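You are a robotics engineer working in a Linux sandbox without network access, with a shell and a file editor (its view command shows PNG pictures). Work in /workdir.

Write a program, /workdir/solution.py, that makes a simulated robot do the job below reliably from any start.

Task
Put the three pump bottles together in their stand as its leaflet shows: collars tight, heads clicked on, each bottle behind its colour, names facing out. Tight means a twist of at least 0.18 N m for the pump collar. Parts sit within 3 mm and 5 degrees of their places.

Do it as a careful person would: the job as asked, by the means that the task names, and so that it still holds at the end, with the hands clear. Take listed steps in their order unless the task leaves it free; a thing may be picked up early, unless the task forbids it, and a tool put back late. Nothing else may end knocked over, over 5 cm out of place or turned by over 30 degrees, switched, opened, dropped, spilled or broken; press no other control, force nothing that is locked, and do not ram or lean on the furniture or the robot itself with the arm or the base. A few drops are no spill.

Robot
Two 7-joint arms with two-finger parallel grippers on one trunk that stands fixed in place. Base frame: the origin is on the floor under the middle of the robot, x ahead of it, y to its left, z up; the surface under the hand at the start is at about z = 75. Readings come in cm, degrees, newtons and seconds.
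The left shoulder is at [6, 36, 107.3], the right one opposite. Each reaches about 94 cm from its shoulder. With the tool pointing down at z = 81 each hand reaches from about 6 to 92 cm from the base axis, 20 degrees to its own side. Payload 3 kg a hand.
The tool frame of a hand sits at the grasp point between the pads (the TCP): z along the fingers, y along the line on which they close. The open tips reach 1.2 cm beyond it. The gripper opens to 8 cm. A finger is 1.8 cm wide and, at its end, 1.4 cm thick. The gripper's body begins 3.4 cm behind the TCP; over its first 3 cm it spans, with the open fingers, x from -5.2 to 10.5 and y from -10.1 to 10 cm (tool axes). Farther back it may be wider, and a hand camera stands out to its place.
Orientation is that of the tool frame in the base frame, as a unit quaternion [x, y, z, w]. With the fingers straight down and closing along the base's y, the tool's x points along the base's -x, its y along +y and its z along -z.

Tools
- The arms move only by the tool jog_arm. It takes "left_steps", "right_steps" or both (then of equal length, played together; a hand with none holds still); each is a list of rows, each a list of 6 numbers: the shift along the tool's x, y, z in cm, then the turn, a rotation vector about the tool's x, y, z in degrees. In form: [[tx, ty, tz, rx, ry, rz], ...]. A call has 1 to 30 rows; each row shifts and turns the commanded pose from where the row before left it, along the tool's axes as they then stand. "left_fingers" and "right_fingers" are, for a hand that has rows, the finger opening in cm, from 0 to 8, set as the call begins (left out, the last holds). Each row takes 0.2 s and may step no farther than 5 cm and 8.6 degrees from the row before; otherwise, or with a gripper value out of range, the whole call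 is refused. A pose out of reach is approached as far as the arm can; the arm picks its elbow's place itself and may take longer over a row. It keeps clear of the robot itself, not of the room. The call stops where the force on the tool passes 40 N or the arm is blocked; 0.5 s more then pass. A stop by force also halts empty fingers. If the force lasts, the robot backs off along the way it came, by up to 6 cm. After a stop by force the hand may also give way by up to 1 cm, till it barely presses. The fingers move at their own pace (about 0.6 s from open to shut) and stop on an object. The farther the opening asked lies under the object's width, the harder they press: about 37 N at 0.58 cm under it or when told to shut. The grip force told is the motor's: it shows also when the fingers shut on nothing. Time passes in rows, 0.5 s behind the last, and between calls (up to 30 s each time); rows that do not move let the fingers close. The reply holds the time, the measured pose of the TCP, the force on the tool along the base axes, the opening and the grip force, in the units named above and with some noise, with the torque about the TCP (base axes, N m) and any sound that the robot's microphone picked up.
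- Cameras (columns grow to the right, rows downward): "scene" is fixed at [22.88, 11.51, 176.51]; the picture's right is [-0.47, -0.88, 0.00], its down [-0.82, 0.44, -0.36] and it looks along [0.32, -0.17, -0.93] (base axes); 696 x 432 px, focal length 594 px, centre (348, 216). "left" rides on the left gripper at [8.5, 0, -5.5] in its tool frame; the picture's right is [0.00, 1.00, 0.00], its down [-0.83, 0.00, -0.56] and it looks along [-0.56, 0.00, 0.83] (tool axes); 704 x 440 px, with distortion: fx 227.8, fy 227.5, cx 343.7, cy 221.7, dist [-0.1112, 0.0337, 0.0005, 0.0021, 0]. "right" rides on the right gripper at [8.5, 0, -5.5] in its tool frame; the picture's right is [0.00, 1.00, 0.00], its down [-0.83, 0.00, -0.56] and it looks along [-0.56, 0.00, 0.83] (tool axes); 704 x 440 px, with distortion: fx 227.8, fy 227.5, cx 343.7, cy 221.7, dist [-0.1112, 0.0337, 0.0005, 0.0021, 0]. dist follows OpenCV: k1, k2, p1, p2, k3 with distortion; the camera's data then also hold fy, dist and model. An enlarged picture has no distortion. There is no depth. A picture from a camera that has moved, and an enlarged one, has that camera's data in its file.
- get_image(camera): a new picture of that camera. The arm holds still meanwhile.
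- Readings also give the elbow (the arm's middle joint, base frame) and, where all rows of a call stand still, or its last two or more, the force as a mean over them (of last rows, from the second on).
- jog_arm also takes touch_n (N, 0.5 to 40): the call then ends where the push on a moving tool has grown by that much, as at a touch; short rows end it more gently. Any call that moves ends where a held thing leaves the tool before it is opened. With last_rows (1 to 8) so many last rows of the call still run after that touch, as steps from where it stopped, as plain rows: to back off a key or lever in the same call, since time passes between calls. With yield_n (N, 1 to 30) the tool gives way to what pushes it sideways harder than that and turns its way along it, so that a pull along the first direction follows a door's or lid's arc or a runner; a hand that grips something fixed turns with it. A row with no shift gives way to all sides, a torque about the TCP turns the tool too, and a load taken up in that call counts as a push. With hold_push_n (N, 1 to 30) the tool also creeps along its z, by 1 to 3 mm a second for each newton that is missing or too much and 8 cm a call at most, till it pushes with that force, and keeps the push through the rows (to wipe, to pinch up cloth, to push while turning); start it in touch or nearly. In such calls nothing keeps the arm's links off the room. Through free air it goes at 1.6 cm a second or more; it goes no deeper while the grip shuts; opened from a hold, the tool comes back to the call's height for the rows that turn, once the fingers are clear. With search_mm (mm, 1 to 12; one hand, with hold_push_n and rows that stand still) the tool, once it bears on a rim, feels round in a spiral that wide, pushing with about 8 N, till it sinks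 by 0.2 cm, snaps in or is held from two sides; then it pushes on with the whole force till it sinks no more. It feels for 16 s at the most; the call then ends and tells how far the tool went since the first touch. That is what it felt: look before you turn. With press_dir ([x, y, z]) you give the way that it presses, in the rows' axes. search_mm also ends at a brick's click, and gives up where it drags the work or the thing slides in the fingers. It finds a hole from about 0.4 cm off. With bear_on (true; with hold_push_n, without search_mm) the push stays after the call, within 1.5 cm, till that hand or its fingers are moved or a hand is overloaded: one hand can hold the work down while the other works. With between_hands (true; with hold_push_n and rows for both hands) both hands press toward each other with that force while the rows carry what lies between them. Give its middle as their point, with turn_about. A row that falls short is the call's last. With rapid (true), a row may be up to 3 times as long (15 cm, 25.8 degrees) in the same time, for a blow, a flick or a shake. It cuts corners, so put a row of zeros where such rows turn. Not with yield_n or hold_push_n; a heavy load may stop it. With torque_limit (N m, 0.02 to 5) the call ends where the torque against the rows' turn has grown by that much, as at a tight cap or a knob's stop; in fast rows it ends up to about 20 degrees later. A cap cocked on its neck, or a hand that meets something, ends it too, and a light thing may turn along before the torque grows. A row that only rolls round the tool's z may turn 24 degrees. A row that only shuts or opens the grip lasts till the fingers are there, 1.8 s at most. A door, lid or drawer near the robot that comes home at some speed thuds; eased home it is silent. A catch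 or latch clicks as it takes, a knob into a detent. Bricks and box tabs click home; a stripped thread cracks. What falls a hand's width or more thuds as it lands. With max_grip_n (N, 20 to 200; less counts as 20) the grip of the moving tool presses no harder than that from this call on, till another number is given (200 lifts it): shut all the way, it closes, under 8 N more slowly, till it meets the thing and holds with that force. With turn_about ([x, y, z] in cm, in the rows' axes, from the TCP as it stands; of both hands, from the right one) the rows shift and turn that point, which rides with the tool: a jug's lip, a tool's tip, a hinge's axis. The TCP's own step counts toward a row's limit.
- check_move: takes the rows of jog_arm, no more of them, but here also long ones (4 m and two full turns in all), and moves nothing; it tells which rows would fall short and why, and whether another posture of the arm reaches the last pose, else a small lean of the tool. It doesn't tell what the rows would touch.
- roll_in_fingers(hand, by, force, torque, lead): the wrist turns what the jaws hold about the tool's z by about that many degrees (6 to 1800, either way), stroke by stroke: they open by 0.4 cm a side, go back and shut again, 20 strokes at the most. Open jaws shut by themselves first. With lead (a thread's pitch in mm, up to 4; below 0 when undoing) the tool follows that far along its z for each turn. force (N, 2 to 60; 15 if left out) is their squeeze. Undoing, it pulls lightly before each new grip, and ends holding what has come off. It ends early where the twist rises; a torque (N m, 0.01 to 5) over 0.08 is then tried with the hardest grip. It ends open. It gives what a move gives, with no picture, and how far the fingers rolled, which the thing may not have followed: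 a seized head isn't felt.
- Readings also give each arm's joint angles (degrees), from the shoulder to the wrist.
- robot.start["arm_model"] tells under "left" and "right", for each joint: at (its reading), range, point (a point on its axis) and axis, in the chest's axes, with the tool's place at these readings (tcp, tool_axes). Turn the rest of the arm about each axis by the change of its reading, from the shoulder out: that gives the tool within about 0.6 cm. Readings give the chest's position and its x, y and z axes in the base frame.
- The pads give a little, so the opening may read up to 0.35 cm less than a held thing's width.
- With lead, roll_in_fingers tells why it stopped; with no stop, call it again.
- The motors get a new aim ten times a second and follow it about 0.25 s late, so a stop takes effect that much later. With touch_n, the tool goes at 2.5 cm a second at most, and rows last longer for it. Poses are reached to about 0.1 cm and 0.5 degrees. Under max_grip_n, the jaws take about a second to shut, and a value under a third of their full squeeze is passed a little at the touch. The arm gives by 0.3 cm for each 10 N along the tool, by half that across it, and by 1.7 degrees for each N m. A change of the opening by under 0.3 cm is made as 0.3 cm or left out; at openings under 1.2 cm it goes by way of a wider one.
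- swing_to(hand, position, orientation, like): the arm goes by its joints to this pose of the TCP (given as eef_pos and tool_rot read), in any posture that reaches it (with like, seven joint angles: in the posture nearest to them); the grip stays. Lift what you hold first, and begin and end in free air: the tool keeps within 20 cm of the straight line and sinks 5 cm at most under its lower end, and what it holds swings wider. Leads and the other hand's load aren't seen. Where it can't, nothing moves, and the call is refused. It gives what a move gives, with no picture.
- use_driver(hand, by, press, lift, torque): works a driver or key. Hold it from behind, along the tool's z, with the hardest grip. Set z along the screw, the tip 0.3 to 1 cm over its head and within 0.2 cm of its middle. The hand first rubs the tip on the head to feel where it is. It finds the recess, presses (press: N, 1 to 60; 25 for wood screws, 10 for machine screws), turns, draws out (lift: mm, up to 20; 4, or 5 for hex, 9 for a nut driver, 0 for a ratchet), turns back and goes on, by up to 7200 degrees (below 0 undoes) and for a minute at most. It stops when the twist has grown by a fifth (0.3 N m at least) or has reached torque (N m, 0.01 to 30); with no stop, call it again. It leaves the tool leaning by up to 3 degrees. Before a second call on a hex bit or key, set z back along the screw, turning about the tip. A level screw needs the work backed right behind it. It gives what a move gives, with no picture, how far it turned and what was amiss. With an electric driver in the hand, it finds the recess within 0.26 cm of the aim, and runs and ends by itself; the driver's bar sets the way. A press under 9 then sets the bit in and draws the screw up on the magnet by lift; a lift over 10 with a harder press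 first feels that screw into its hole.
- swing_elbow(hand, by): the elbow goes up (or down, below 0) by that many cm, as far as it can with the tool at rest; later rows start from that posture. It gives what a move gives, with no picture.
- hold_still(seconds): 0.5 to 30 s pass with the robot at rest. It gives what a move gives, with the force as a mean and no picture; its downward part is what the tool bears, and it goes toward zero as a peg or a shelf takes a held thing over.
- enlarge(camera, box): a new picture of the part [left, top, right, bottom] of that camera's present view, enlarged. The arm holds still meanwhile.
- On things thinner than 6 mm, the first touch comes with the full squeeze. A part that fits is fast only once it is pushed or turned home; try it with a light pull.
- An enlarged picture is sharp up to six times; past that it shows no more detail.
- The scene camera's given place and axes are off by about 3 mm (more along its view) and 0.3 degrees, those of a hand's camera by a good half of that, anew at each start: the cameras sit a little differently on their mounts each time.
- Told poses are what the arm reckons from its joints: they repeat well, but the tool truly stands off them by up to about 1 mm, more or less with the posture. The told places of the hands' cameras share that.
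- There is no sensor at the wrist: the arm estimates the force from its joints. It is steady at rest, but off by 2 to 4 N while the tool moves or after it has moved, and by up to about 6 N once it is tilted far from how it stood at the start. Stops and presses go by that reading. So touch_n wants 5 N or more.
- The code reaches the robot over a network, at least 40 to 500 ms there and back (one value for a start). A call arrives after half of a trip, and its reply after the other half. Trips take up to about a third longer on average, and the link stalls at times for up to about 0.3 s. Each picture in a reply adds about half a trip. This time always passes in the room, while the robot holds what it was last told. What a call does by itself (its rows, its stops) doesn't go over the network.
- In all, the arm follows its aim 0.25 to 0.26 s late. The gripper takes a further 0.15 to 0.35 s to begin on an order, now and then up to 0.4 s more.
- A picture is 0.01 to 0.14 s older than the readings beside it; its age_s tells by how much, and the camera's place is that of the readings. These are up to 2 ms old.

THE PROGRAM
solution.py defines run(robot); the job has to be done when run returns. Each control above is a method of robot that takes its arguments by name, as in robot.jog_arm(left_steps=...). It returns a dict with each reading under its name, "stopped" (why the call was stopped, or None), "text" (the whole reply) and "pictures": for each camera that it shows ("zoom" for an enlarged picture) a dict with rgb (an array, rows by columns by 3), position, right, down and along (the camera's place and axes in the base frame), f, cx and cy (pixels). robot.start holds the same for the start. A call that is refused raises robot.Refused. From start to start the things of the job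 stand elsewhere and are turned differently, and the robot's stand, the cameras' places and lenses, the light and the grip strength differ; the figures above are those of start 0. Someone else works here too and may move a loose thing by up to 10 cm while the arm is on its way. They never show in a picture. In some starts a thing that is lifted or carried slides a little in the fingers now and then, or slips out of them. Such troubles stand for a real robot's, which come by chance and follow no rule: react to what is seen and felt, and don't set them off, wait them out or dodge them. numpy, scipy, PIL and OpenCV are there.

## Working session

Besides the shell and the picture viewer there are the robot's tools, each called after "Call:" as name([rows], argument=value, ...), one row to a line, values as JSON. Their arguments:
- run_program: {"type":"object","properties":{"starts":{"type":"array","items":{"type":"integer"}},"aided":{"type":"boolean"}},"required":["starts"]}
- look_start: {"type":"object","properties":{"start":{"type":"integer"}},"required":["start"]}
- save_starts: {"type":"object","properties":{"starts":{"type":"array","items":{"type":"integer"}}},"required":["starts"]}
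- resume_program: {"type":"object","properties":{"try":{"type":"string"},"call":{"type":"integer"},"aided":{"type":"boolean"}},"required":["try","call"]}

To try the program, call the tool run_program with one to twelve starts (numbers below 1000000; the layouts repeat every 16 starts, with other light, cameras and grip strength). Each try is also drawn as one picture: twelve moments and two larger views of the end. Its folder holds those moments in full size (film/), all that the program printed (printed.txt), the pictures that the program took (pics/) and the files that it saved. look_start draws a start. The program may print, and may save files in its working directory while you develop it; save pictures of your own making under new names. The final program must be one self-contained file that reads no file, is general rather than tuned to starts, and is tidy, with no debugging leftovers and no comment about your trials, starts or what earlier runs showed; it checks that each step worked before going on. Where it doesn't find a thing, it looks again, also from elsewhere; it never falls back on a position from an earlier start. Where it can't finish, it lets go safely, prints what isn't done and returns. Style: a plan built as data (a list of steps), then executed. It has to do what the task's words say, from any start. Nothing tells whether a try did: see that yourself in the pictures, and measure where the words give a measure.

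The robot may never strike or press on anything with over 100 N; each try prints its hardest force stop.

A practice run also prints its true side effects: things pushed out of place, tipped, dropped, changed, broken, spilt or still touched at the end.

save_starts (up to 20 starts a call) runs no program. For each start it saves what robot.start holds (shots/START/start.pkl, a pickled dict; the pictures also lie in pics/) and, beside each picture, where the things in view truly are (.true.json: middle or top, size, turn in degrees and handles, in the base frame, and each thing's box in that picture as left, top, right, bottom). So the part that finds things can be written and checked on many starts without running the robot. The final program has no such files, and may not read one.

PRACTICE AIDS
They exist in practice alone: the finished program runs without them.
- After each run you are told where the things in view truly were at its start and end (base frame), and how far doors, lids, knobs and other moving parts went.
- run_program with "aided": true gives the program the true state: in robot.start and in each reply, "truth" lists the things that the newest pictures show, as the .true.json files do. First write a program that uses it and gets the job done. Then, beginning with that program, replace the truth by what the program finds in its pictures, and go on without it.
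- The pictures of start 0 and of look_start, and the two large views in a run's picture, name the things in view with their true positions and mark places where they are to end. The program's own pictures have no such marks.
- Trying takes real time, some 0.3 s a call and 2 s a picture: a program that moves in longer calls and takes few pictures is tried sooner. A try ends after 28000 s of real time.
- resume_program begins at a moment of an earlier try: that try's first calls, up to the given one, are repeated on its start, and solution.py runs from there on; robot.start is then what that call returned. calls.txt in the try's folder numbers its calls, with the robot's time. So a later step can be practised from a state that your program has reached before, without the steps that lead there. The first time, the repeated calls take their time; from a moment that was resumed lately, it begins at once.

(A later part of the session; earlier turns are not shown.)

Call:
run_program(starts=[32,34], aided=true)

```text
start 32: the program crashed; ended at 165 s after 131 calls; force stops 0; side effects: none; picture: runs/019_start32/film.png
truly, at the start (base frame, cm): refill bottle middle [66.0, 8.5, 82.4], turned -90.0 degrees; pump chamber middle [66.0, -26.5, 82.5], turned -90.0 degrees; pump spring middle [51.9, 2.8, 77.7], turned -165.0 degrees; pump piston middle [56.8, 5.5, 78.3], turned -48.0 degrees; refill bottle middle [66.0, 16.9, 82.4], turned -86.0 degrees; pump chamber middle [66.0, -34.0, 82.5], turned -90.0 degrees; pump spring middle [41.2, 20.8, 77.7], turned 23.0 degrees; pump piston middle [40.6, 17.7, 78.3], turned -146.0 degrees; refill bottle middle [65.5, 26.5, 82.4], turned -82.0 degrees; pump chamber middle [66.0, -41.5, 82.5], turned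 -90.0 degrees; pump spring middle [60.6, 16.4, 77.7], turned 20.0 degrees; pump piston middle [48.1, 5.2, 78.3], turned -31.0 degrees; drip tray middle [46.5, -10.5, 77.0], turned -54.0 degrees; name strip middle [43.5, 16.0, 77.6], turned -90.0 degrees; pump collar middle [57.0, -26.5, 77.6], turned -90.0 degrees; pump head middle [47.1, -26.5, 77.2], turned -90.0 degrees
truly, at the end (base frame, cm): refill bottle middle [63.7, -1.5, 83.2], turned -90.0 degrees; pump chamber middle [66.0, -26.5, 82.5], turned -90.0 degrees; pump spring middle [51.9, 2.8, 77.7], turned -165.0 degrees; pump piston middle [56.8, 5.5, 78.3], turned -48.0 degrees; refill bottle middle [63.6, -9.0, 83.2], turned -90.0 degrees; pump chamber middle [66.0, -34.0, 82.5], turned -90.0 degrees; pump spring middle [41.2, 20.8, 77.7], turned 23.0 degrees; pump piston middle [40.6, 17.7, 78.3], turned -146.0 degrees; refill bottle middle [66.5, 17.5, 82.4], turned -87.0 degrees; pump chamber middle [66.0, -41.5, 82.5], turned -90.0 degrees; pump spring middle [60.6, 16.4, 77.7], turned 20.0 degrees; pump piston middle [48.1, 5.2, 78.3], turned -31.0 degrees; drip tray middle [46.5, -10.5, 77.0], turned -54.0 degrees; name strip middle [43.5, 16.0, 77.6], turned -90.0 degrees; pump collar middle [57.0, -26.5, 77.6], turned -90.0 degrees; pump head middle [47.1, -26.5, 77.2], turned -90.0 degrees
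Traceback (most recent call last):
  File "solution.py", line 1597, in run
    try: _run(_Rec(robot) if not hasattr(robot,'replay') else robot)
         ~~~~^^^^^^^^^^^^^^^^^^^^^^^^^^^^^^^^^^^^^^^^^^^^^^^^^^^^^^^
  File "solution.py", line 1567, in run
    job.do(step)
    ~~~~~~^^^^^^
  File "solution.py", line 1542, in do
    arm = self.bring(step)
  File "solution.py", line 1472, in bring
    self.insert(transfer, step)
    ~~~~~~~~~~~^^^^^^^^^^^^^^^^
  File "solution.py", line 1440, in insert
    views = self.inspect(arm, transfer.tool(bench.seat(step, hosts[0]), step.rim + 3, arm.hold), self.seat_points(step))
  File "solution.py", line 1330, in inspect
    self.travel(arm, pose, opening)
    ~~~~~~~~~~~^^^^^^^^^^^^^^^^^^^^
  File "solution.py", line 1275, in travel
    self.follow(arm, goal, opening)
    ~~~~~~~~~~~^^^^^^^^^^^^^^^^^^^^
  File "solution.py", line 1285, in follow
    arm.go(*leg[1:], pace=pace, fingers=opening if leg is legs[-1] else None)
    ~~~~~~^^^^^^^^^^^^^^^^^^^^^^^^^^^^^^^^^^^^^^^^^^^^^^^^^^^^^^^^^^^^^^^^^^^
  File "solution.py", line 848, in go
    raise Trouble(f"the {self.side} arm stopped: {stop}")
<run_path>.Trouble: the left arm stopped: stopped in row 5 (left hand): the held thing left the tool; the commanded pose is now the measured one

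start 34: the program crashed; ended at 297 s after 287 calls; force stops 0; side effects: none; picture: runs/019_start34/film.png
truly, at the start (base frame, cm): refill bottle middle [61.0, 13.5, 82.4], turned -90.0 degrees; pump chamber middle [61.0, -21.5, 82.5], turned -90.0 degrees; pump spring middle [41.4, 16.6, 77.7], turned -12.0 degrees; pump piston middle [41.1, 26.8, 78.3], turned 110.0 degrees; refill bottle middle [61.0, 21.9, 82.4], turned -86.0 degrees; pump chamber middle [61.0, -29.0, 82.5], turned -90.0 degrees; pump spring middle [52.2, 34.6, 77.7], turned 128.0 degrees; pump piston middle [36.4, 0.7, 78.3], turned -17.0 degrees; refill bottle middle [61.0, 30.3, 82.4], turned -93.0 degrees; pump chamber middle [61.0, -36.5, 82.5], turned -90.0 degrees; pump spring middle [40.1, 35.1, 77.7], turned -55.0 degrees; pump piston middle [53.8, 13.3, 78.3], turned 70.0 degrees; drip tray middle [42.3, -1.3, 77.0], turned 98.0 degrees; name strip middle [38.5, 21.0, 77.6], turned -90.0 degrees; pump collar middle [51.8, -23.3, 77.6], turned -93.0 degrees; pump head middle [42.1, -21.5, 77.2], turned -90.0 degrees
truly, at the end (base frame, cm): refill bottle middle [58.6, 3.4, 83.2], turned -91.0 degrees; pump chamber middle [55.0, 18.9, 77.0], turned -15.0 degrees; pump spring middle [41.4, 16.6, 77.7], turned -12.0 degrees; pump piston middle [41.1, 26.8, 78.3], turned 110.0 degrees; refill bottle middle [58.7, -4.0, 83.2], turned -92.0 degrees; pump chamber middle [61.0, -29.0, 82.5], turned -90.0 degrees; pump spring middle [52.2, 34.6, 77.7], turned 128.0 degrees; pump piston middle [36.4, 0.7, 78.3], turned -17.0 degrees; refill bottle middle [58.7, -11.5, 83.2], turned -92.0 degrees; pump chamber middle [61.0, -36.5, 82.5], turned -90.0 degrees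; pump spring middle [40.1, 35.1, 77.7], turned -55.0 degrees; pump piston middle [53.8, 13.3, 78.3], turned 70.0 degrees; drip tray middle [42.3, -1.3, 77.0], turned 98.0 degrees; name strip middle [38.5, 21.0, 77.6], turned -90.0 degrees; pump collar middle [51.8, -23.3, 77.6], turned -93.0 degrees; pump head middle [42.1, -21.5, 77.2], turned -90.0 degrees
Traceback (most recent call last):
  File "solution.py", line 1597, in run
    try: _run(_Rec(robot) if not hasattr(robot,'replay') else robot)
         ~~~~^^^^^^^^^^^^^^^^^^^^^^^^^^^^^^^^^^^^^^^^^^^^^^^^^^^^^^^
  File "solution.py", line 1567, in run
    job.do(step)
    ~~~~~~^^^^^^
  File "solution.py", line 1542, in do
    arm = self.bring(step)
  File "solution.py", line 1470, in bring
    self.take(transfer.grasp)
    ~~~~~~~~~^^^^^^^^^^^^^^^^
  File "solution.py", line 1377, in take
    raise Trouble(f"the {thing.kind.name} is not where it was")
<run_path>.Trouble: the chamber is not where it was
```

```bash
cd /workdir; ls; ls runs | tail -5; wc -l src/*.py dev/*.py; cat build.sh
```

```text
build.sh
dev
lg.sh
mont.py
pics
runs
shots
solution.py
src
start0
v
018_start29
018_start30
018_start31
019_start32
019_start34
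   208 src/10_geometry.py
    75 src/20_models.py
   235 src/30_vision.py
    97 src/40_kinds.py
   144 src/50_search.py
   146 src/60_arm.py
   132 src/65_plan.py
   212 src/70_routes.py
   320 src/80_job.py
    25 dev/cam0.py
    37 dev/dimfit.py
    19 dev/e1.py
    29 dev/e2.py
    10 dev/e3.py
    10 dev/e4.py
    12 dev/e5.py
    22 dev/e6.py
    22 dev/e7.py
    19 dev/e8.py
    26 dev/fit_board.py
    21 dev/fit_fingers.py
    42 dev/fit_fingers2.py
    35 dev/fit_parts.py
    16 dev/fit_stand.py
    22 dev/fit_stand2.py
    24 dev/fit_tray.py
    58 dev/lib0.py
    47 dev/rec.py
    12 dev/survey_data.py
    19 dev/t_cal.py
    20 dev/t_cal2.py
    25 dev/t_cal3.py
    10 dev/t_dbg.py
    39 dev/t_search.py
    37 dev/tools.py
  2227 total
#!/bin/bash
# dev build by default; "final" strips the trace lines
cd /workdir
if [ "$1" = final ]; then cat src/*.py | grep -v -E '^\s*(trace|sketch)\(' > solution.py; else cat src/*.py dev/rec.py $1 > solution.py; fi
python3 -c "import ast;ast.parse(open('solution.py').read())" && wc -l solution.py
```

```bash
cd /workdir; cat src/00*.py 2>/dev/null; cat src/10_geometry.py src/20_models.py
```

```text
import copy
import math
from dataclasses import dataclass
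from functools import cached_property, lru_cache
from itertools import islice, product

import cv2
import numpy as np
from scipy.ndimage import map_coordinates
from scipy.spatial import ConvexHull
from scipy.spatial.transform import Rotation

X, Y, Z = np.eye(3)


# ---------------------------------------------------------------- poses

def unit(v):
    v = np.asarray(v, float)
    return v / np.maximum(np.linalg.norm(v, axis=-1, keepdims=True), 1e-12)


def turn(axis, degrees):
    return Rotation.from_rotvec(math.radians(degrees) * unit(axis)).as_matrix()


def wrap(degrees, period=360.0):
    return (degrees + period / 2) % period - period / 2


def angle_between(a, b):
    return math.degrees(math.acos(np.clip(unit(a) @ unit(b), -1, 1)))


class Pose:
    """A place p and an orientation R; poses chain with @."""

    def __init__(self, p=(0, 0, 0), R=None):
        self.p = np.array(p, float)
        self.R = np.eye(3) if R is None else np.array(R, float)

    def __matmul__(self, other):
        return Pose(self.p + self.R @ other.p, self.R @ other.R)

    def __call__(self, points):
        return np.asarray(points, float) @ self.R.T + self.p

    def inverse(self):
        return Pose(-self.R.T @ self.p, self.R.T)

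    def shifted(self, by):
        return Pose(self.p + by, self.R)

    def turned(self, axis, degrees, about=None):
        about = self.p if about is None else about
        Q = turn(axis, degrees)
        return Pose(about + Q @ (self.p - about), Q @ self.R)

    def toward(self, other, share):
        swing = Rotation.from_matrix(self.R.T @ other.R).as_rotvec()
        return Pose(self.p + share * (other.p - self.p), self.R @ Rotation.from_rotvec(share * swing).as_matrix())

    def gap(self, other):
        """Distance in cm and angle in degrees to another pose."""
        cosine = (np.trace(self.R.T @ other.R) - 1) / 2
        return float(np.linalg.norm(other.p - self.p)), math.degrees(math.acos(np.clip(cosine, -1, 1)))

    @property
    def yaw(self):
        return math.degrees(math.atan2(self.R[1, 0] - self.R[0, 1], self.R[0, 0] + self.R[1, 1]))

    @property
    def lean(self):
        return angle_between(self.R[:, 2], Z)


# ---------------------------------------------------------------- shapes

def ring(a, b, r, z, x=0.0, y=0.0):
    """A level rectangle of half sizes a, b with corners rounded by r."""
    steps = 1 if r == 0 else 10
    points = []
    for quarter, (sx, sy) in enumerate(((1, 1), (-1, 1), (-1, -1), (1, -1))):
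        for t in (quarter + np.linspace(0, 1, steps + 1)[:steps + (r > 0)]) * math.pi / 2:
            points.append((x + sx * (a - r) + r * math.cos(t), y + sy * (b - r) + r * math.sin(t), z))
    points = np.array(points)
    return points[np.linalg.norm(points - np.roll(points, 1, 0), axis=1) > 1e-6]


def disc(r, z):
    return ring(r, r, r, z)


def along(corners, spacing):
    """Evenly spaced points on an open polyline, with their directions."""
    lengths = np.linalg.norm(np.diff(corners, axis=0), axis=1)
    ends = np.cumsum(lengths)
    count = max(1, round(ends[-1] / spacing))
    s = (np.arange(count) + 0.5) * ends[-1] / count
    i = np.searchsorted(ends, s)
    directions = (corners[i + 1] - corners[i]) / lengths[i, None]
    return corners[i + 1] - directions * (ends[i] - s)[:, None], directions


class Solid:
    """The convex hull of some rings; those named in `creases` show as edges even inside the outline."""

    def __init__(self, *rings, creases=None):
        self.rings = rings
        self.creases = range(len(rings)) if creases is None else creases
        self.points = np.vstack(rings)
        self.ring_of = np.concatenate([np.full(len(r), k) for k, r in enumerate(rings)])
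        self.planes = np.unique(ConvexHull(self.points).equations.round(6), axis=0)

    def outside(self, points):
        """About how far each point lies outside (below zero: inside)."""
        return (points @ self.planes[:, :3].T + self.planes[:, 3]).max(axis=1)

    def crossing(self, points, directions, grow):
        """Where rays enter and leave the solid, grown by a skin."""
        height = points @ self.planes[:, :3].T + self.planes[:, 3] - grow
        rate = directions @ self.planes[:, :3].T
        t = -height / np.where(np.abs(rate) < 1e-9, 1e-9, rate)
        entering = rate <= -1e-9
        return np.maximum(np.where(entering, t, 0).max(axis=1), 0), np.where(entering, np.inf, t).min(axis=1)


def box(x0, x1, y0, y1, z0, z1, r=0.0, creases=None):
    middle = ((x0 + x1) / 2, (y0 + y1) / 2)
    return Solid(*(ring((x1 - x0) / 2, (y1 - y0) / 2, r, z, *middle) for z in (z0, z1)), creases=creases)


def lathe(*profile, creases=None):
    return Solid(*(disc(r, z) for r, z in profile), creases=creases)


class Shape:
    """Convex solids less convex holes, with printed lines (marks) on them."""

    def __init__(self, solids, holes=(), marks=()):
        self.solids, self.holes, self.marks = list(solids), list(holes), list(marks)
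        self.points = np.vstack([s.points for s in self.solids] + self.marks)
        self.low, self.high = self.points.min(axis=0), self.points.max(axis=0)
        self.middle = (self.low + self.high) / 2
        self.radius = float(np.linalg.norm(self.points - self.middle, axis=1).max())

    def hides(self, points, eye):
        """Which points the shape hides from an eye (all in the shape's frame)."""
        directions = unit(eye - points)
        hidden = np.zeros(len(points), bool)
        if not np.any(np.linalg.norm(np.cross(self.middle - points, directions), axis=1) < self.radius):
            return hidden
        holes = [h.crossing(points, directions, 0.03) for h in self.holes]
        for solid in self.solids:
            enter, leave = solid.crossing(points, directions, -0.012)
            blocked = leave > enter + 0.01
            for hole_enter, hole_leave in holes:
                blocked &= ~((hole_enter <= enter + 1e-6) & (hole_leave >= leave))
            hidden |= blocked
        return hidden

    def outside(self, points):
        distance = np.min([s.outside(points) for s in self.solids], axis=0)
        for hole in self.holes:
            distance = np.maximum(distance, -hole.outside(points))
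        return distance

    @cached_property
    def skin(self):
        """Points spread over the sides, for clearance tests."""
        spacing, layers = 0.5 + self.radius / 25, []
        for solid in self.solids:
            for a, b in zip(solid.rings, solid.rings[1:]):
                count = math.ceil(np.linalg.norm(a - b, axis=1).max() / spacing)
                for share in np.linspace(0, 1, count + 1):
                    between = a + share * (b - a)
                    layers.append(along(np.vstack([between, between[:1]]), spacing)[0])
                    if len(a) == 4:
                        layers.append(between)
        return np.vstack(layers)

    @cached_property
    def filled(self):
        return Shape(self.solids)

    def nearest(self, points, enough):
        points = points[np.all((points > self.low - enough) & (points < self.high + enough), axis=1)]
        return min(self.outside(points).min(), enough) if len(points) else enough


class Obstacles:
    """Bodies, each a (shape, pose) pair, to keep clear of."""

    def __init__(self, bodies):
        self.bodies = [(shape, pose.inverse(), pose(shape.skin)) for shape, pose in bodies]
        self.low, self.high = (np.array([end(skin, axis=0) for _, _, skin in self.bodies]) for end in (np.min, np.max))

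    def clearance(self, bodies, enough):
        """About the least distance to some other bodies, if it is less than enough."""
        for shape, pose in bodies:
            skin, back = pose(shape.skin), pose.inverse()
            apart = np.maximum(self.low - skin.max(axis=0), skin.min(axis=0) - self.high).max(axis=1)
            for k in np.flatnonzero(apart < enough):
                other, other_back, other_skin = self.bodies[k]
                enough = other.nearest(other_back(skin), shape.nearest(back(other_skin), enough))
                if enough < 0:
                    return enough
        return enough


# ---------------------------------------------------------------- what the things look like (cm)

def pillar(r, x, y, z0, z1, creases=()):
    return Solid(ring(r, r, r, z0, x, y), ring(r, r, r, z1, x, y), creases=creases)


def upright_face(x, half_width, z0, z1):
    return np.array([[x, half_width, z1], [x, -half_width, z1], [x, -half_width, z0], [x, half_width, z0]])


PITCH = 7.5
TABLE_LEVEL = 75.0
BOARD_THICKNESS = 1.2

# The kit's board has its origin in the middle of its top, x away from the robot.
SLAB = Shape([box(-16, 16, -40, 40, -BOARD_THICKNESS, 0, creases=[1])])
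RACKS = [box(9.3, 11.7, -33.55, -16.45, 0, 5), box(-6.3, -3.7, 16.2, 33.8, 0, 1.1, creases=[1])]
BOARD = Shape(SLAB.solids + RACKS, [pillar(0.72, -5, 25 + k * PITCH, 0, 1.1, creases=[1]) for k in (-1, 0, 1)])
FIXTURES = [Shape([solid]) for solid in RACKS + [box(-13.4, -12.25, 18, 32, 0, 0.8), box(-11.75, -10.6, 18, 32, 0, 0.8)]
            + [pillar(0.35, x, y + k * PITCH, 0, 0.9) for x, y in ((1.5, 25), (-7, -25)) for k in (-1, 0, 1)]]
TABLE = Shape([box(-21, 21, -65, 65, -6, -BOARD_THICKNESS)])
# The space in which parts are looked for.
AIR = Shape([box(-20.5, 21, -60, 60, -BOARD_THICKNESS, 0), box(0, 16, -40, 40, 0, 19)])
# The leaflet, and room for whatever else stands behind the board.
BACKDROP = Shape([Solid(upright_face(17, 21.5, -2, -1) + 4.3 * Y, upright_face(32, 21.5, -2, 25.5) + 4.3 * Y),
                  box(20, 60, -65, 26, -2, 6), box(29, 60, -65, 26, -2, 20)])

# The stand has its origin under the middle pocket, x to its back.
STAND = Shape([box(-8.94, 3.55, -11.48, 11.48, 0, 2.34, r=0.76), box(-3.29, 3.53, -11.45, 11.45, 2.33, 3.5, creases=[1])],
              [box(-2.72, 2.72, k * PITCH - 2.72, k * PITCH + 2.72, 0.8, 3.5, creases=[1]) for k in (-1, 0, 1)]
              + [box(-6.76, -3.79, -9.67, 9.67, 1.6, 2.34, creases=[1]), box(-8.0, -7.52, -10.13, 10.13, 1.6, 2.34, creases=[1])])

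# Parts have their origin in the middle of their foot, and their front toward -x.
BOTTLE = Shape([Solid(ring(2.4, 2.4, 1.1, 0), ring(2.6, 2.6, 1.2, 0.3), ring(2.6, 2.6, 1.2, 9.9), ring(2.1, 2.1, 0.95, 10.7), creases=[3]),
                lathe((1.36, 10.7), (1.36, 12.15), (1.25, 12.4), creases=[2])], [lathe((1.1, 0.8), (1.1, 12.4), creases=[1])])
CHAMBER = Shape([lathe((0.3, 0), (0.3, 7.3), creases=[]), lathe((0.3, 7.3), (0.975, 8.25), (0.975, 12.6), creases=[2]),
                 lathe((1.31, 11.4), (1.31, 11.6), creases=[1])], [lathe((0.82, 8.4), (0.82, 12.6), creases=[1])])
SPRING = Shape([lathe((0.62, 0), (0.62, 3.0), creases=[])])
PISTON = Shape([lathe((0.69, 0), (0.69, 1.1), creases=[1]), lathe((0.4, 1.1), (0.4, 4.05), (0.28, 4.2), creases=[])])
COLLAR = Shape([lathe((1.76, 0), (1.76, 1.75)), lathe((1.32, 1.75), (1.32, 2.65), (1.18, 2.8), creases=[1])],
               [lathe((0.47, 2.4), (0.47, 2.8), creases=[1]), lathe((1.42, 0), (1.42, 1.4), creases=[0])])
HEAD = Shape([lathe((0.875, 0), (0.875, 1.1), creases=[]), lathe((1.3, 1.1), (1.3, 1.95), (1.15, 2.1), creases=[0, 2]),
              Solid(upright_face(-1.1, 0.5, 1.15, 2.0), upright_face(-4.0, 0.35, 1.2, 1.75), creases=[1])])
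TRAY = Shape([box(-1.4, 1.4, -9.5, 9.5, 0, 1.7, r=0.45, creases=[1])], [box(-1.28, 1.28, -9.38, 9.38, 0.2, 1.7, creases=[])])
STRIP = Shape([box(-0.2, 0.2, -10, 10, 0, 2.8)])


# The hand, in its tool frame.
@lru_cache(maxsize=None)
def fingers_at(opening):
    solids = []
    for side in (1, -1):
        def section(half_width, thickness, z):
            return ring(half_width, thickness / 2, 0, z, 0, side * (opening + thickness) / 2)
        solids += [Solid(section(0.9, 1.55, -0.6), section(0.9, 1.45, 1.25)),
                   Solid(section(0.95, 1.7, -0.6), section(1.05, 2.65, -2.3), section(1.05, 2.65, -3.4))]
    return Shape(solids)


PALM = Shape([Solid(ring(1.9, 10.2, 0, -3.4), ring(2.7, 10.3, 0, -7), ring(2.7, 10.3, 0, -10.5)),
              box(-5.4, -2, -4.5, 4.5, -8, -4.2), box(-4.6, 4.6, -10, 10, -16, -10.5)])
CAMERA_HOUSING = Shape([box(6.5, 10.6, -1.6, 1.6, -8.5, -4.85), box(2.5, 9, -2, 2, -11, -7.5)])
# Around the flange's axis, x pointing to the forearm.
WRIST = Shape([box(-6, 16, -8, 8, -27, -15, r=5)])


def finger_lines(opening):
    """The sharp lines of its own hand that a hand camera sees."""
    lines = [np.array([[1.92, -2, -3.5], [1.92, 2, -3.5]])]
    for side in (1, -1):
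        lines += [np.array([[0.89, side * (opening / 2 + 0.95), z] for z in (-0.5, 0.9)]),
                  np.array([[0.89, side * (opening / 2 + y), 1.02] for y in (0.15, 1.3)])]
    return Shape([], marks=lines)
```

```bash
cd /workdir; cat src/30_vision.py src/40_kinds.py
```

```text
# ---------------------------------------------------------------- pictures and model fitting

# An enlarged picture draws things a little smaller than its stated focal length says.
FOCAL_SCALE = 0.994


def camera_of(picture):
    u, _, v = np.linalg.svd(np.column_stack([picture[k] for k in ("right", "down", "along")]))
    return Pose(picture["position"], u @ v)


class View:
    """An undistorted picture with its camera's pose; `screens` are the bodies that block the sight."""

    def __init__(self, picture, camera, screens=()):
        self.rgb = np.asarray(picture["rgb"], np.float32)
        self.camera = camera
        self.f = FOCAL_SCALE * picture["f"]
        self.centre = np.array([picture["cx"], picture["cy"]], float) - 0.5
        self.size = np.array(self.rgb.shape[1::-1])
        self.screens = list(screens)
        self._smooth, self._tensor = {}, {}

    def behind(self, bodies):
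        view = copy.copy(self)
        view.screens = self.screens + list(bodies)
        return view

    def project(self, points):
        local = (np.asarray(points, float) - self.camera.p) @ self.camera.R
        return local[..., :2] / np.maximum(local[..., 2:], 0.5) * self.f + self.centre

    def scale(self, point):
        """Pixels per cm at a point."""
        return self.f / max((point - self.camera.p) @ self.camera.R[:, 2], 1.0)

    def shows(self, points, border=3):
        pixels = self.project(points)
        seen = np.all((pixels >= border) & (pixels <= self.size - 1 - border), axis=-1)
        seen &= (points - self.camera.p) @ self.camera.R[:, 2] > 1
        for shape, pose in self.screens:
            back = pose.inverse()
            seen &= ~shape.hides(back(points), back(self.camera.p))
        return seen

    def smooth(self, blur):
        if blur not in self._smooth:
            self._smooth[blur] = cv2.GaussianBlur(self.rgb, (0, 0), blur)
        return self._smooth[blur]

    def colours(self, pixels, blur=1.0):
        image, where = self.smooth(blur), np.moveaxis(np.asarray(pixels)[..., ::-1], -1, 0)
        return np.stack([map_coordinates(image[..., c], where, order=1, mode="nearest") for c in range(3)], axis=-1)

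    def tensor(self, blur):
        """Per pixel, the three terms that give the squared relative contrast in any direction."""
        if blur not in self._tensor:
            image = self.smooth(blur)
            level = (image.mean(axis=2, keepdims=True) + 25) * 8 / math.hypot(blur, 1)
            gx, gy = (cv2.Sobel(image, cv2.CV_32F, *d) / level for d in ((1, 0), (0, 1)))
            self._tensor[blur] = np.stack([(gx * gx).mean(2), (gx * gy).mean(2), (gy * gy).mean(2)], axis=-1)
        return self._tensor[blur]

    def mask(self, bodies):
        mask = np.zeros(self.size[::-1], np.uint8)
        for points in (pose(solid.points) for shape, pose in bodies for solid in shape.solids):
            points = points[(points - self.camera.p) @ self.camera.R[:, 2] > 0.5]
            if len(points) > 2:
                cv2.fillConvexPoly(mask, cv2.convexHull((self.project(points) * 16).round().astype(np.int32)), 1, shift=4)
        return mask

    @cached_property
    def tints(self):
        """Per pixel: lightness, blueness and greenness."""
        red, green, blue = np.moveaxis(np.log(self.smooth(1.0) + 4), -1, 0)
        return np.dstack([(red + green + blue) / 3, blue - red, green - (red + blue) / 2])

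    def sample(self, image, points):
        """The values of an image at the pixels of points; NaN outside the picture."""
        columns, rows = np.moveaxis(self.project(points).round().astype(int), -1, 0)
        inside = (columns >= 0) & (columns < self.size[0]) & (rows >= 0) & (rows < self.size[1])
        values = image[rows * inside, columns * inside]
        values[~inside] = np.nan
        return values


@dataclass
class Edges:
    """Sample points on the edges of a shape that a view should show."""
    local: np.ndarray
    pixels: np.ndarray
    normals: np.ndarray
    outline: np.ndarray


def edges_of(shape, pose, view, spacing=6.0):
    spacing = max(spacing / view.scale(pose(shape.middle)), shape.radius / 90)
    lines = list(shape.marks)
    for solid in shape.solids + shape.holes:
        lines += [np.vstack([solid.rings[k], solid.rings[k][:1]]) for k in solid.creases]
    for solid in shape.solids:
        hull = cv2.convexHull(view.project(pose(solid.points)).astype(np.float32), returnPoints=False)[:, 0]
        chain = []
        for a, b in zip(hull, np.roll(hull, -1)):
            if solid.ring_of[a] != solid.ring_of[b] or solid.ring_of[a] not in solid.creases:
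                chain += [b] if chain else [a, b]
            elif chain:
                lines.append(solid.points[chain])
                chain = []
        if chain:
            lines.append(solid.points[chain])
    local, directions = (np.vstack(part) for part in zip(*(along(line, spacing) for line in lines)))
    keep = view.shows(pose(local)) & ~shape.hides(local, pose.inverse()(view.camera.p))
    local, directions = local[keep], directions[keep]
    pixels = view.project(pose(local))
    tangents = unit(view.project(pose(local + 0.01 * directions)) - pixels)
    normals = tangents[:, ::-1] * (1, -1)
    mask = view.mask([(shape, pose)])
    ahead, behind = (mask[tuple((pixels + s * normals).round().astype(int).clip(0, view.size - 1).T[::-1])] for s in (2.5, -2.5))
    normals[ahead > behind] *= -1
    return Edges(local, pixels, normals, ahead != behind)


def contrast(view, pixels, normals, blur):
    """How clearly, from 0 to 1, the picture has an edge of the given direction at each pixel."""
    columns, rows = (np.clip(pixels[..., k].round().astype(int), 0, view.size[k] - 1) for k in (0, 1))
    xx, xy, yy = np.moveaxis(view.tensor(blur)[rows, columns], -1, 0)
    nx, ny = normals[..., 0], normals[..., 1]
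    across = np.maximum(xx * nx * nx + 2 * xy * nx * ny + yy * ny * ny, 0)
    strength = np.maximum(np.sqrt(across) - 1.5 * np.sqrt(np.maximum(xx + yy - across, 0)), 0)
    return strength / (strength + 0.04)


def edge_scores(shape, pose, shifts, views, blur):
    """The edge support of a pose after each of many small shifts."""
    total, weight = np.zeros(len(shifts)), 1e-6
    for view in views:
        edges = edges_of(shape, pose, view, spacing=3.0 * blur)
        every = len(edges.local) // 200 + 1
        weights = np.where(edges.outline[::every], 1.0, 0.6)
        pixels = view.project(pose(edges.local[::every]) + shifts[:, None])
        total += contrast(view, pixels, edges.normals[::every], blur) @ weights
        weight += weights.sum()
    return total / weight


def find_edges(view, edges, reach):
    """Along each normal, the offset in pixels of the most likely edge, and its clarity."""
    blur = 1.0 if reach < 7 else 2.0
    steps = np.arange(-math.ceil(reach) - 2, math.ceil(reach) + 3.0)
    tangents = edges.normals[:, ::-1] * (1, -1)
    line = edges.pixels[:, None] + steps[:, None] * edges.normals[:, None]
    profile = np.mean([view.colours(line + s * tangents[:, None], blur) for s in (-1.5, 0, 1.5)], axis=0)
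    slope = np.sqrt(((profile[:, 2:] - profile[:, :-2]) ** 2).mean(axis=2)) / 2
    left, middle, right = slope[:, :-2], slope[:, 1:-1], slope[:, 2:]
    peaks = np.where((middle >= left) & (middle > right), middle, 0)
    best = (peaks * np.exp(-(steps[2:-2] / reach) ** 2)).argmax(axis=1)
    a, b, c, peak = (part[np.arange(len(best)), best] for part in (left, middle, right, peaks))
    offsets = steps[2:-2][best] + np.clip(0.5 * (a - c) / np.minimum(a - 2 * b + c, -1e-6), -0.5, 0.5)
    strength = np.maximum(peak * math.hypot(blur, 1) - 0.8, 0) / (profile.mean(axis=(1, 2)) + 25)
    return offsets, strength / (strength + 0.04)


def twisted(pose, twist, frame):
    """The pose shifted (cm) and turned (degrees) along the axes of a frame, about its origin."""
    return frame @ Pose(twist[:3], Rotation.from_rotvec(np.radians(twist[3:])).as_matrix()) @ frame.inverse() @ pose


def edge_slopes(view, points, normals, frame):
    """Pixels that edge points move along their normals for each cm and degree of a twist."""
    local = (points - view.camera.p) @ view.camera.R
    depth = local[:, 2:]
    pull = np.hstack([normals, -(normals * local[:, :2]).sum(axis=1, keepdims=True) / depth]) * view.f / depth
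    pull = pull @ view.camera.R.T
    return np.hstack([pull @ frame.R, np.radians(np.cross(points - frame.p, pull)) @ frame.R])


def refine(shape, pose, views, spread, frame=None, reaches=(8, 5, 3, 2.5, 2.5)):
    """Fit a pose to the edges in views; `spread` tells how far it may be off in the six ways of `frame`.

    A seventh unknown lets the whole outline swell a little, so that this isn't taken for a change of distance.
    """
    frame = frame or Pose(pose(shape.middle), pose.R)
    stiffness = np.diag(1 / np.maximum([*spread, 0.015], 1e-4) ** 2)
    start, twist = pose, np.zeros(7)
    for reach in reaches:
        slopes, offsets, clarity = [], [], []
        for view in views:
            edges = edges_of(shape, pose, view)
            if len(edges.local):
                offset, clear = find_edges(view, edges, reach)
                swell = edges.outline * view.scale(pose(shape.middle))
                slopes.append(np.column_stack([edge_slopes(view, pose(edges.local), edges.normals, frame), swell]))
                offsets.append(offset - swell * twist[6])
                clarity.append(clear)
        if not slopes:
            break
        slopes, offsets, clarity = np.vstack(slopes), np.concatenate(offsets), np.concatenate(clarity)
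        step = np.zeros(7)
        for _ in range(4):
            weights = 0.2 * clarity / (1 + ((offsets - slopes @ step) / (0.35 * reach)) ** 2)
            weighted = slopes.T * weights
            step = np.linalg.solve(weighted @ slopes + stiffness, weighted @ offsets - stiffness @ twist)
        twist += step
        pose = twisted(start, twist[:6], frame)
    return pose


def support(shape, pose, views):
    """The share of a shape's edges (of its outline, mostly) that the views bear out."""
    total, weight = 0.0, 1e-6
    for view in views:
        edges = edges_of(shape, pose, view)
        if len(edges.local):
            slack = max(1.0, 0.03 * view.scale(pose(shape.middle)))
            clear = np.max([contrast(view, edges.pixels + s * slack * edges.normals, edges.normals, 1.0)
                            for s in (-1, -0.5, 0, 0.5, 1)], axis=0)
            weights = np.where(edges.outline, 1.0, 0.4)
            total += np.clip(clear / 0.5, 0, 1) @ weights
            weight += weights.sum()
    return total / weight


def locate(shape, poses, views, reach, spread):
    """Fit a shape near one of some poses, each of which may be off by `reach` cm along the three axes."""
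    scale = max(view.scale(poses[0](shape.middle)) for view in views)
    blur = float(np.clip(round(max(reach) * scale / 12), 1, 4))
    step = max(1.3 * blur / scale, max(reach) / 15)
    shifts = step * np.array(list(product(*(range(-round(r / step), round(r / step) + 1) for r in reach))))
    scores = np.array([edge_scores(shape, pose, shifts, views, blur) for pose in poses])
    scores *= 1 - 0.1 * np.linalg.norm(shifts, axis=1) / max(reach)
    which, shift = np.unravel_index(scores.argmax(), scores.shape)
    return refine(shape, poses[which].shifted(shifts[shift]), views, spread, reaches=(3 + 3 * blur, 3 + blur, 3, 2.5))


# ---------------------------------------------------------------- the kinds of parts

# Lightness, blueness and greenness against the board's wood: means, then spreads.
PAINTS = {"board": ((0.0, 0.0, 0.0), (0.35, 0.08, 0.022)),
          "shade": ((-0.6, 0.03, 0.0), (0.3, 0.13, 0.035)),
          "table": ((-0.4, -0.4, 0.08), (0.4, 0.2, 0.06)),
          "holder": ((-0.1, 0.0, -0.08), (0.35, 0.12, 0.03)),
          "dark": ((-0.9, 0.45, -0.08), (0.4, 0.2, 0.05)),
          "grey": ((-0.1, 0.45, -0.07), (0.35, 0.13, 0.03)),
          "white": ((0.7, 0.42, -0.06), (0.35, 0.13, 0.03)),
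          "amber": ((-0.5, -1.35, 0.56), (0.35, 0.45, 0.2)),
          "cream": ((0.05, -0.08, 0.085), (0.35, 0.11, 0.028)),
          "blue": ((-0.8, 0.65, -0.29), (0.4, 0.3, 0.09)),
          "teal": ((-0.4, 1.0, 0.28), (0.4, 0.3, 0.12))}

DOWN = np.diag([-1.0, 1.0, -1.0])


def hand_at(place, yaw=0.0, tilt=0.0):
    """A tool pose: fingers down and camera toward the robot, then tilted (camera up) and turned."""
    return Pose(place, turn(Z, yaw) @ DOWN @ turn(Y, tilt))


@dataclass(frozen=True, eq=False)
class Grip:
    """A tool pose in a part's frame. Grips that cost 3 or more serve only to stand a fallen part up."""
    tool: Pose
    width: float
    cost: float


def grips_across(width, level, spins=(0,), tilts=(0,), cost=0.0):
    """Grips across a part's axis that bring the lowest corner of the fingers down to a level."""
    grips = []
    for spin, tilt in product(spins, tilts):
        lean = math.radians(tilt)
        corner = 0.65 * abs(math.cos(lean)) + 0.9 * abs(math.sin(lean))
        for back in (0.0, 0.3, 0.6) if tilt else (0.0,):
            pads = hand_at((0, 0, level + corner), spin, tilt) @ Pose((0, 0, -0.6))
            aside = turn(Z, spin) @ X * math.copysign(back, tilt)
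            grips.append(Grip(pads.shifted(aside), width, cost + abs(tilt) / 30 + back))
    return grips


def grips_on_wall(width, x, y, z, tilts):
    """Grips on a long wall near its ends, with the wrist leaning out beyond that end."""
    return [Grip(hand_at((x, end * y, z), 90 * end, tilt), width, abs(tilt - tilts[0]) / 10)
            for end in (1, -1) for tilt in tilts]


@dataclass(frozen=True, eq=False)
class Kind:
    """`period` is the turn about its axis after which it is the same; `rests` are the ways it can lie, best first."""
    name: str
    shape: Shape
    paints: tuple
    period: float
    rests: tuple
    grips: tuple = ()

    @property
    def round(self):
        return self.period < 30

    def likenesses(self, pose):
        return [pose @ Pose(R=turn(Z, spin)) for spin in np.arange(0, 360, self.period)]


def tipped(axis, *angles):
    return tuple(turn(axis, angle) for angle in angles)


SLANTS = (0, 15, -15, 30, -30, 45, -45, 55, -55)
ALL_ROUND = tuple(range(-165, 181, 15))
BOTTLE_GRIPS = (*grips_across(2.72, 11.05, range(0, 90, 15), SLANTS[:5]), *grips_across(5.2, 7.5, tilts=SLANTS, cost=3))

STAND_KIND = Kind("stand", STAND, ("grey", "white"), 360, tipped(Y, 0))
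AMBER, CREAM, BLUE = (Kind(f"{paint} bottle", BOTTLE, (paint,), 90, tipped(Y, 0, 90), BOTTLE_GRIPS)
                      for paint in ("amber", "cream", "blue"))
CHAMBER_KIND = Kind("chamber", CHAMBER, ("white", "grey"), 15, tipped(Y, 0, 85, 30, 60),
                    (*grips_across(1.95, 11.75, tilts=SLANTS), *grips_across(1.95, 9.2, tilts=ALL_ROUND, cost=3)))
SPRING_KIND = Kind("spring", SPRING, ("dark", "grey"), 15, tipped(Y, 0, 90, 30, 60), grips_across(1.24, 1.75, tilts=SLANTS))
PISTON_KIND = Kind("piston", PISTON, ("teal",), 15, tipped(Y, 0, 95, 30, 60, 180),
                   (*grips_across(0.8, 2.5, tilts=SLANTS), *grips_across(1.38, 0.1, tilts=ALL_ROUND, cost=3)))
COLLAR_KIND = Kind("collar", COLLAR, ("dark", "grey"), 15, tipped(Y, 0, 90, 180),
                   (*grips_across(3.5, 1.1), *grips_across(3.5, 0.3, tilts=ALL_ROUND, cost=3)))
HEAD_KIND = Kind("head", HEAD, ("dark", "grey"), 360, tipped(Y, 0, -20, 180) + tipped(X, 90, -90),
                 (*grips_across(2.6, 0.85, (0, 180)), *grips_across(2.6, 0.85, (30, -30, 150, -150), cost=0.5),
                  *grips_across(2.6, 0.6, tilts=ALL_ROUND, cost=3)))
TRAY_KIND = Kind("drip tray", TRAY, ("white", "grey"), 180, tipped(Y, 0, 25, 90),
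                 grips_on_wall(0.2, -1.33, 8.76, 2.4, (55, 50, 60)))
STRIP_KIND = Kind("name strip", STRIP, ("white", "grey"), 360, tipped(Y, 0, 90),
                  grips_on_wall(0.4, 0, 9.3, 3.5, (50, 45, 55)))
KIT = (STAND_KIND, AMBER, BLUE, CREAM, TRAY_KIND, STRIP_KIND,
       *3 * [CHAMBER_KIND], *3 * [PISTON_KIND], *3 * [COLLAR_KIND], *3 * [HEAD_KIND], *3 * [SPRING_KIND])
```

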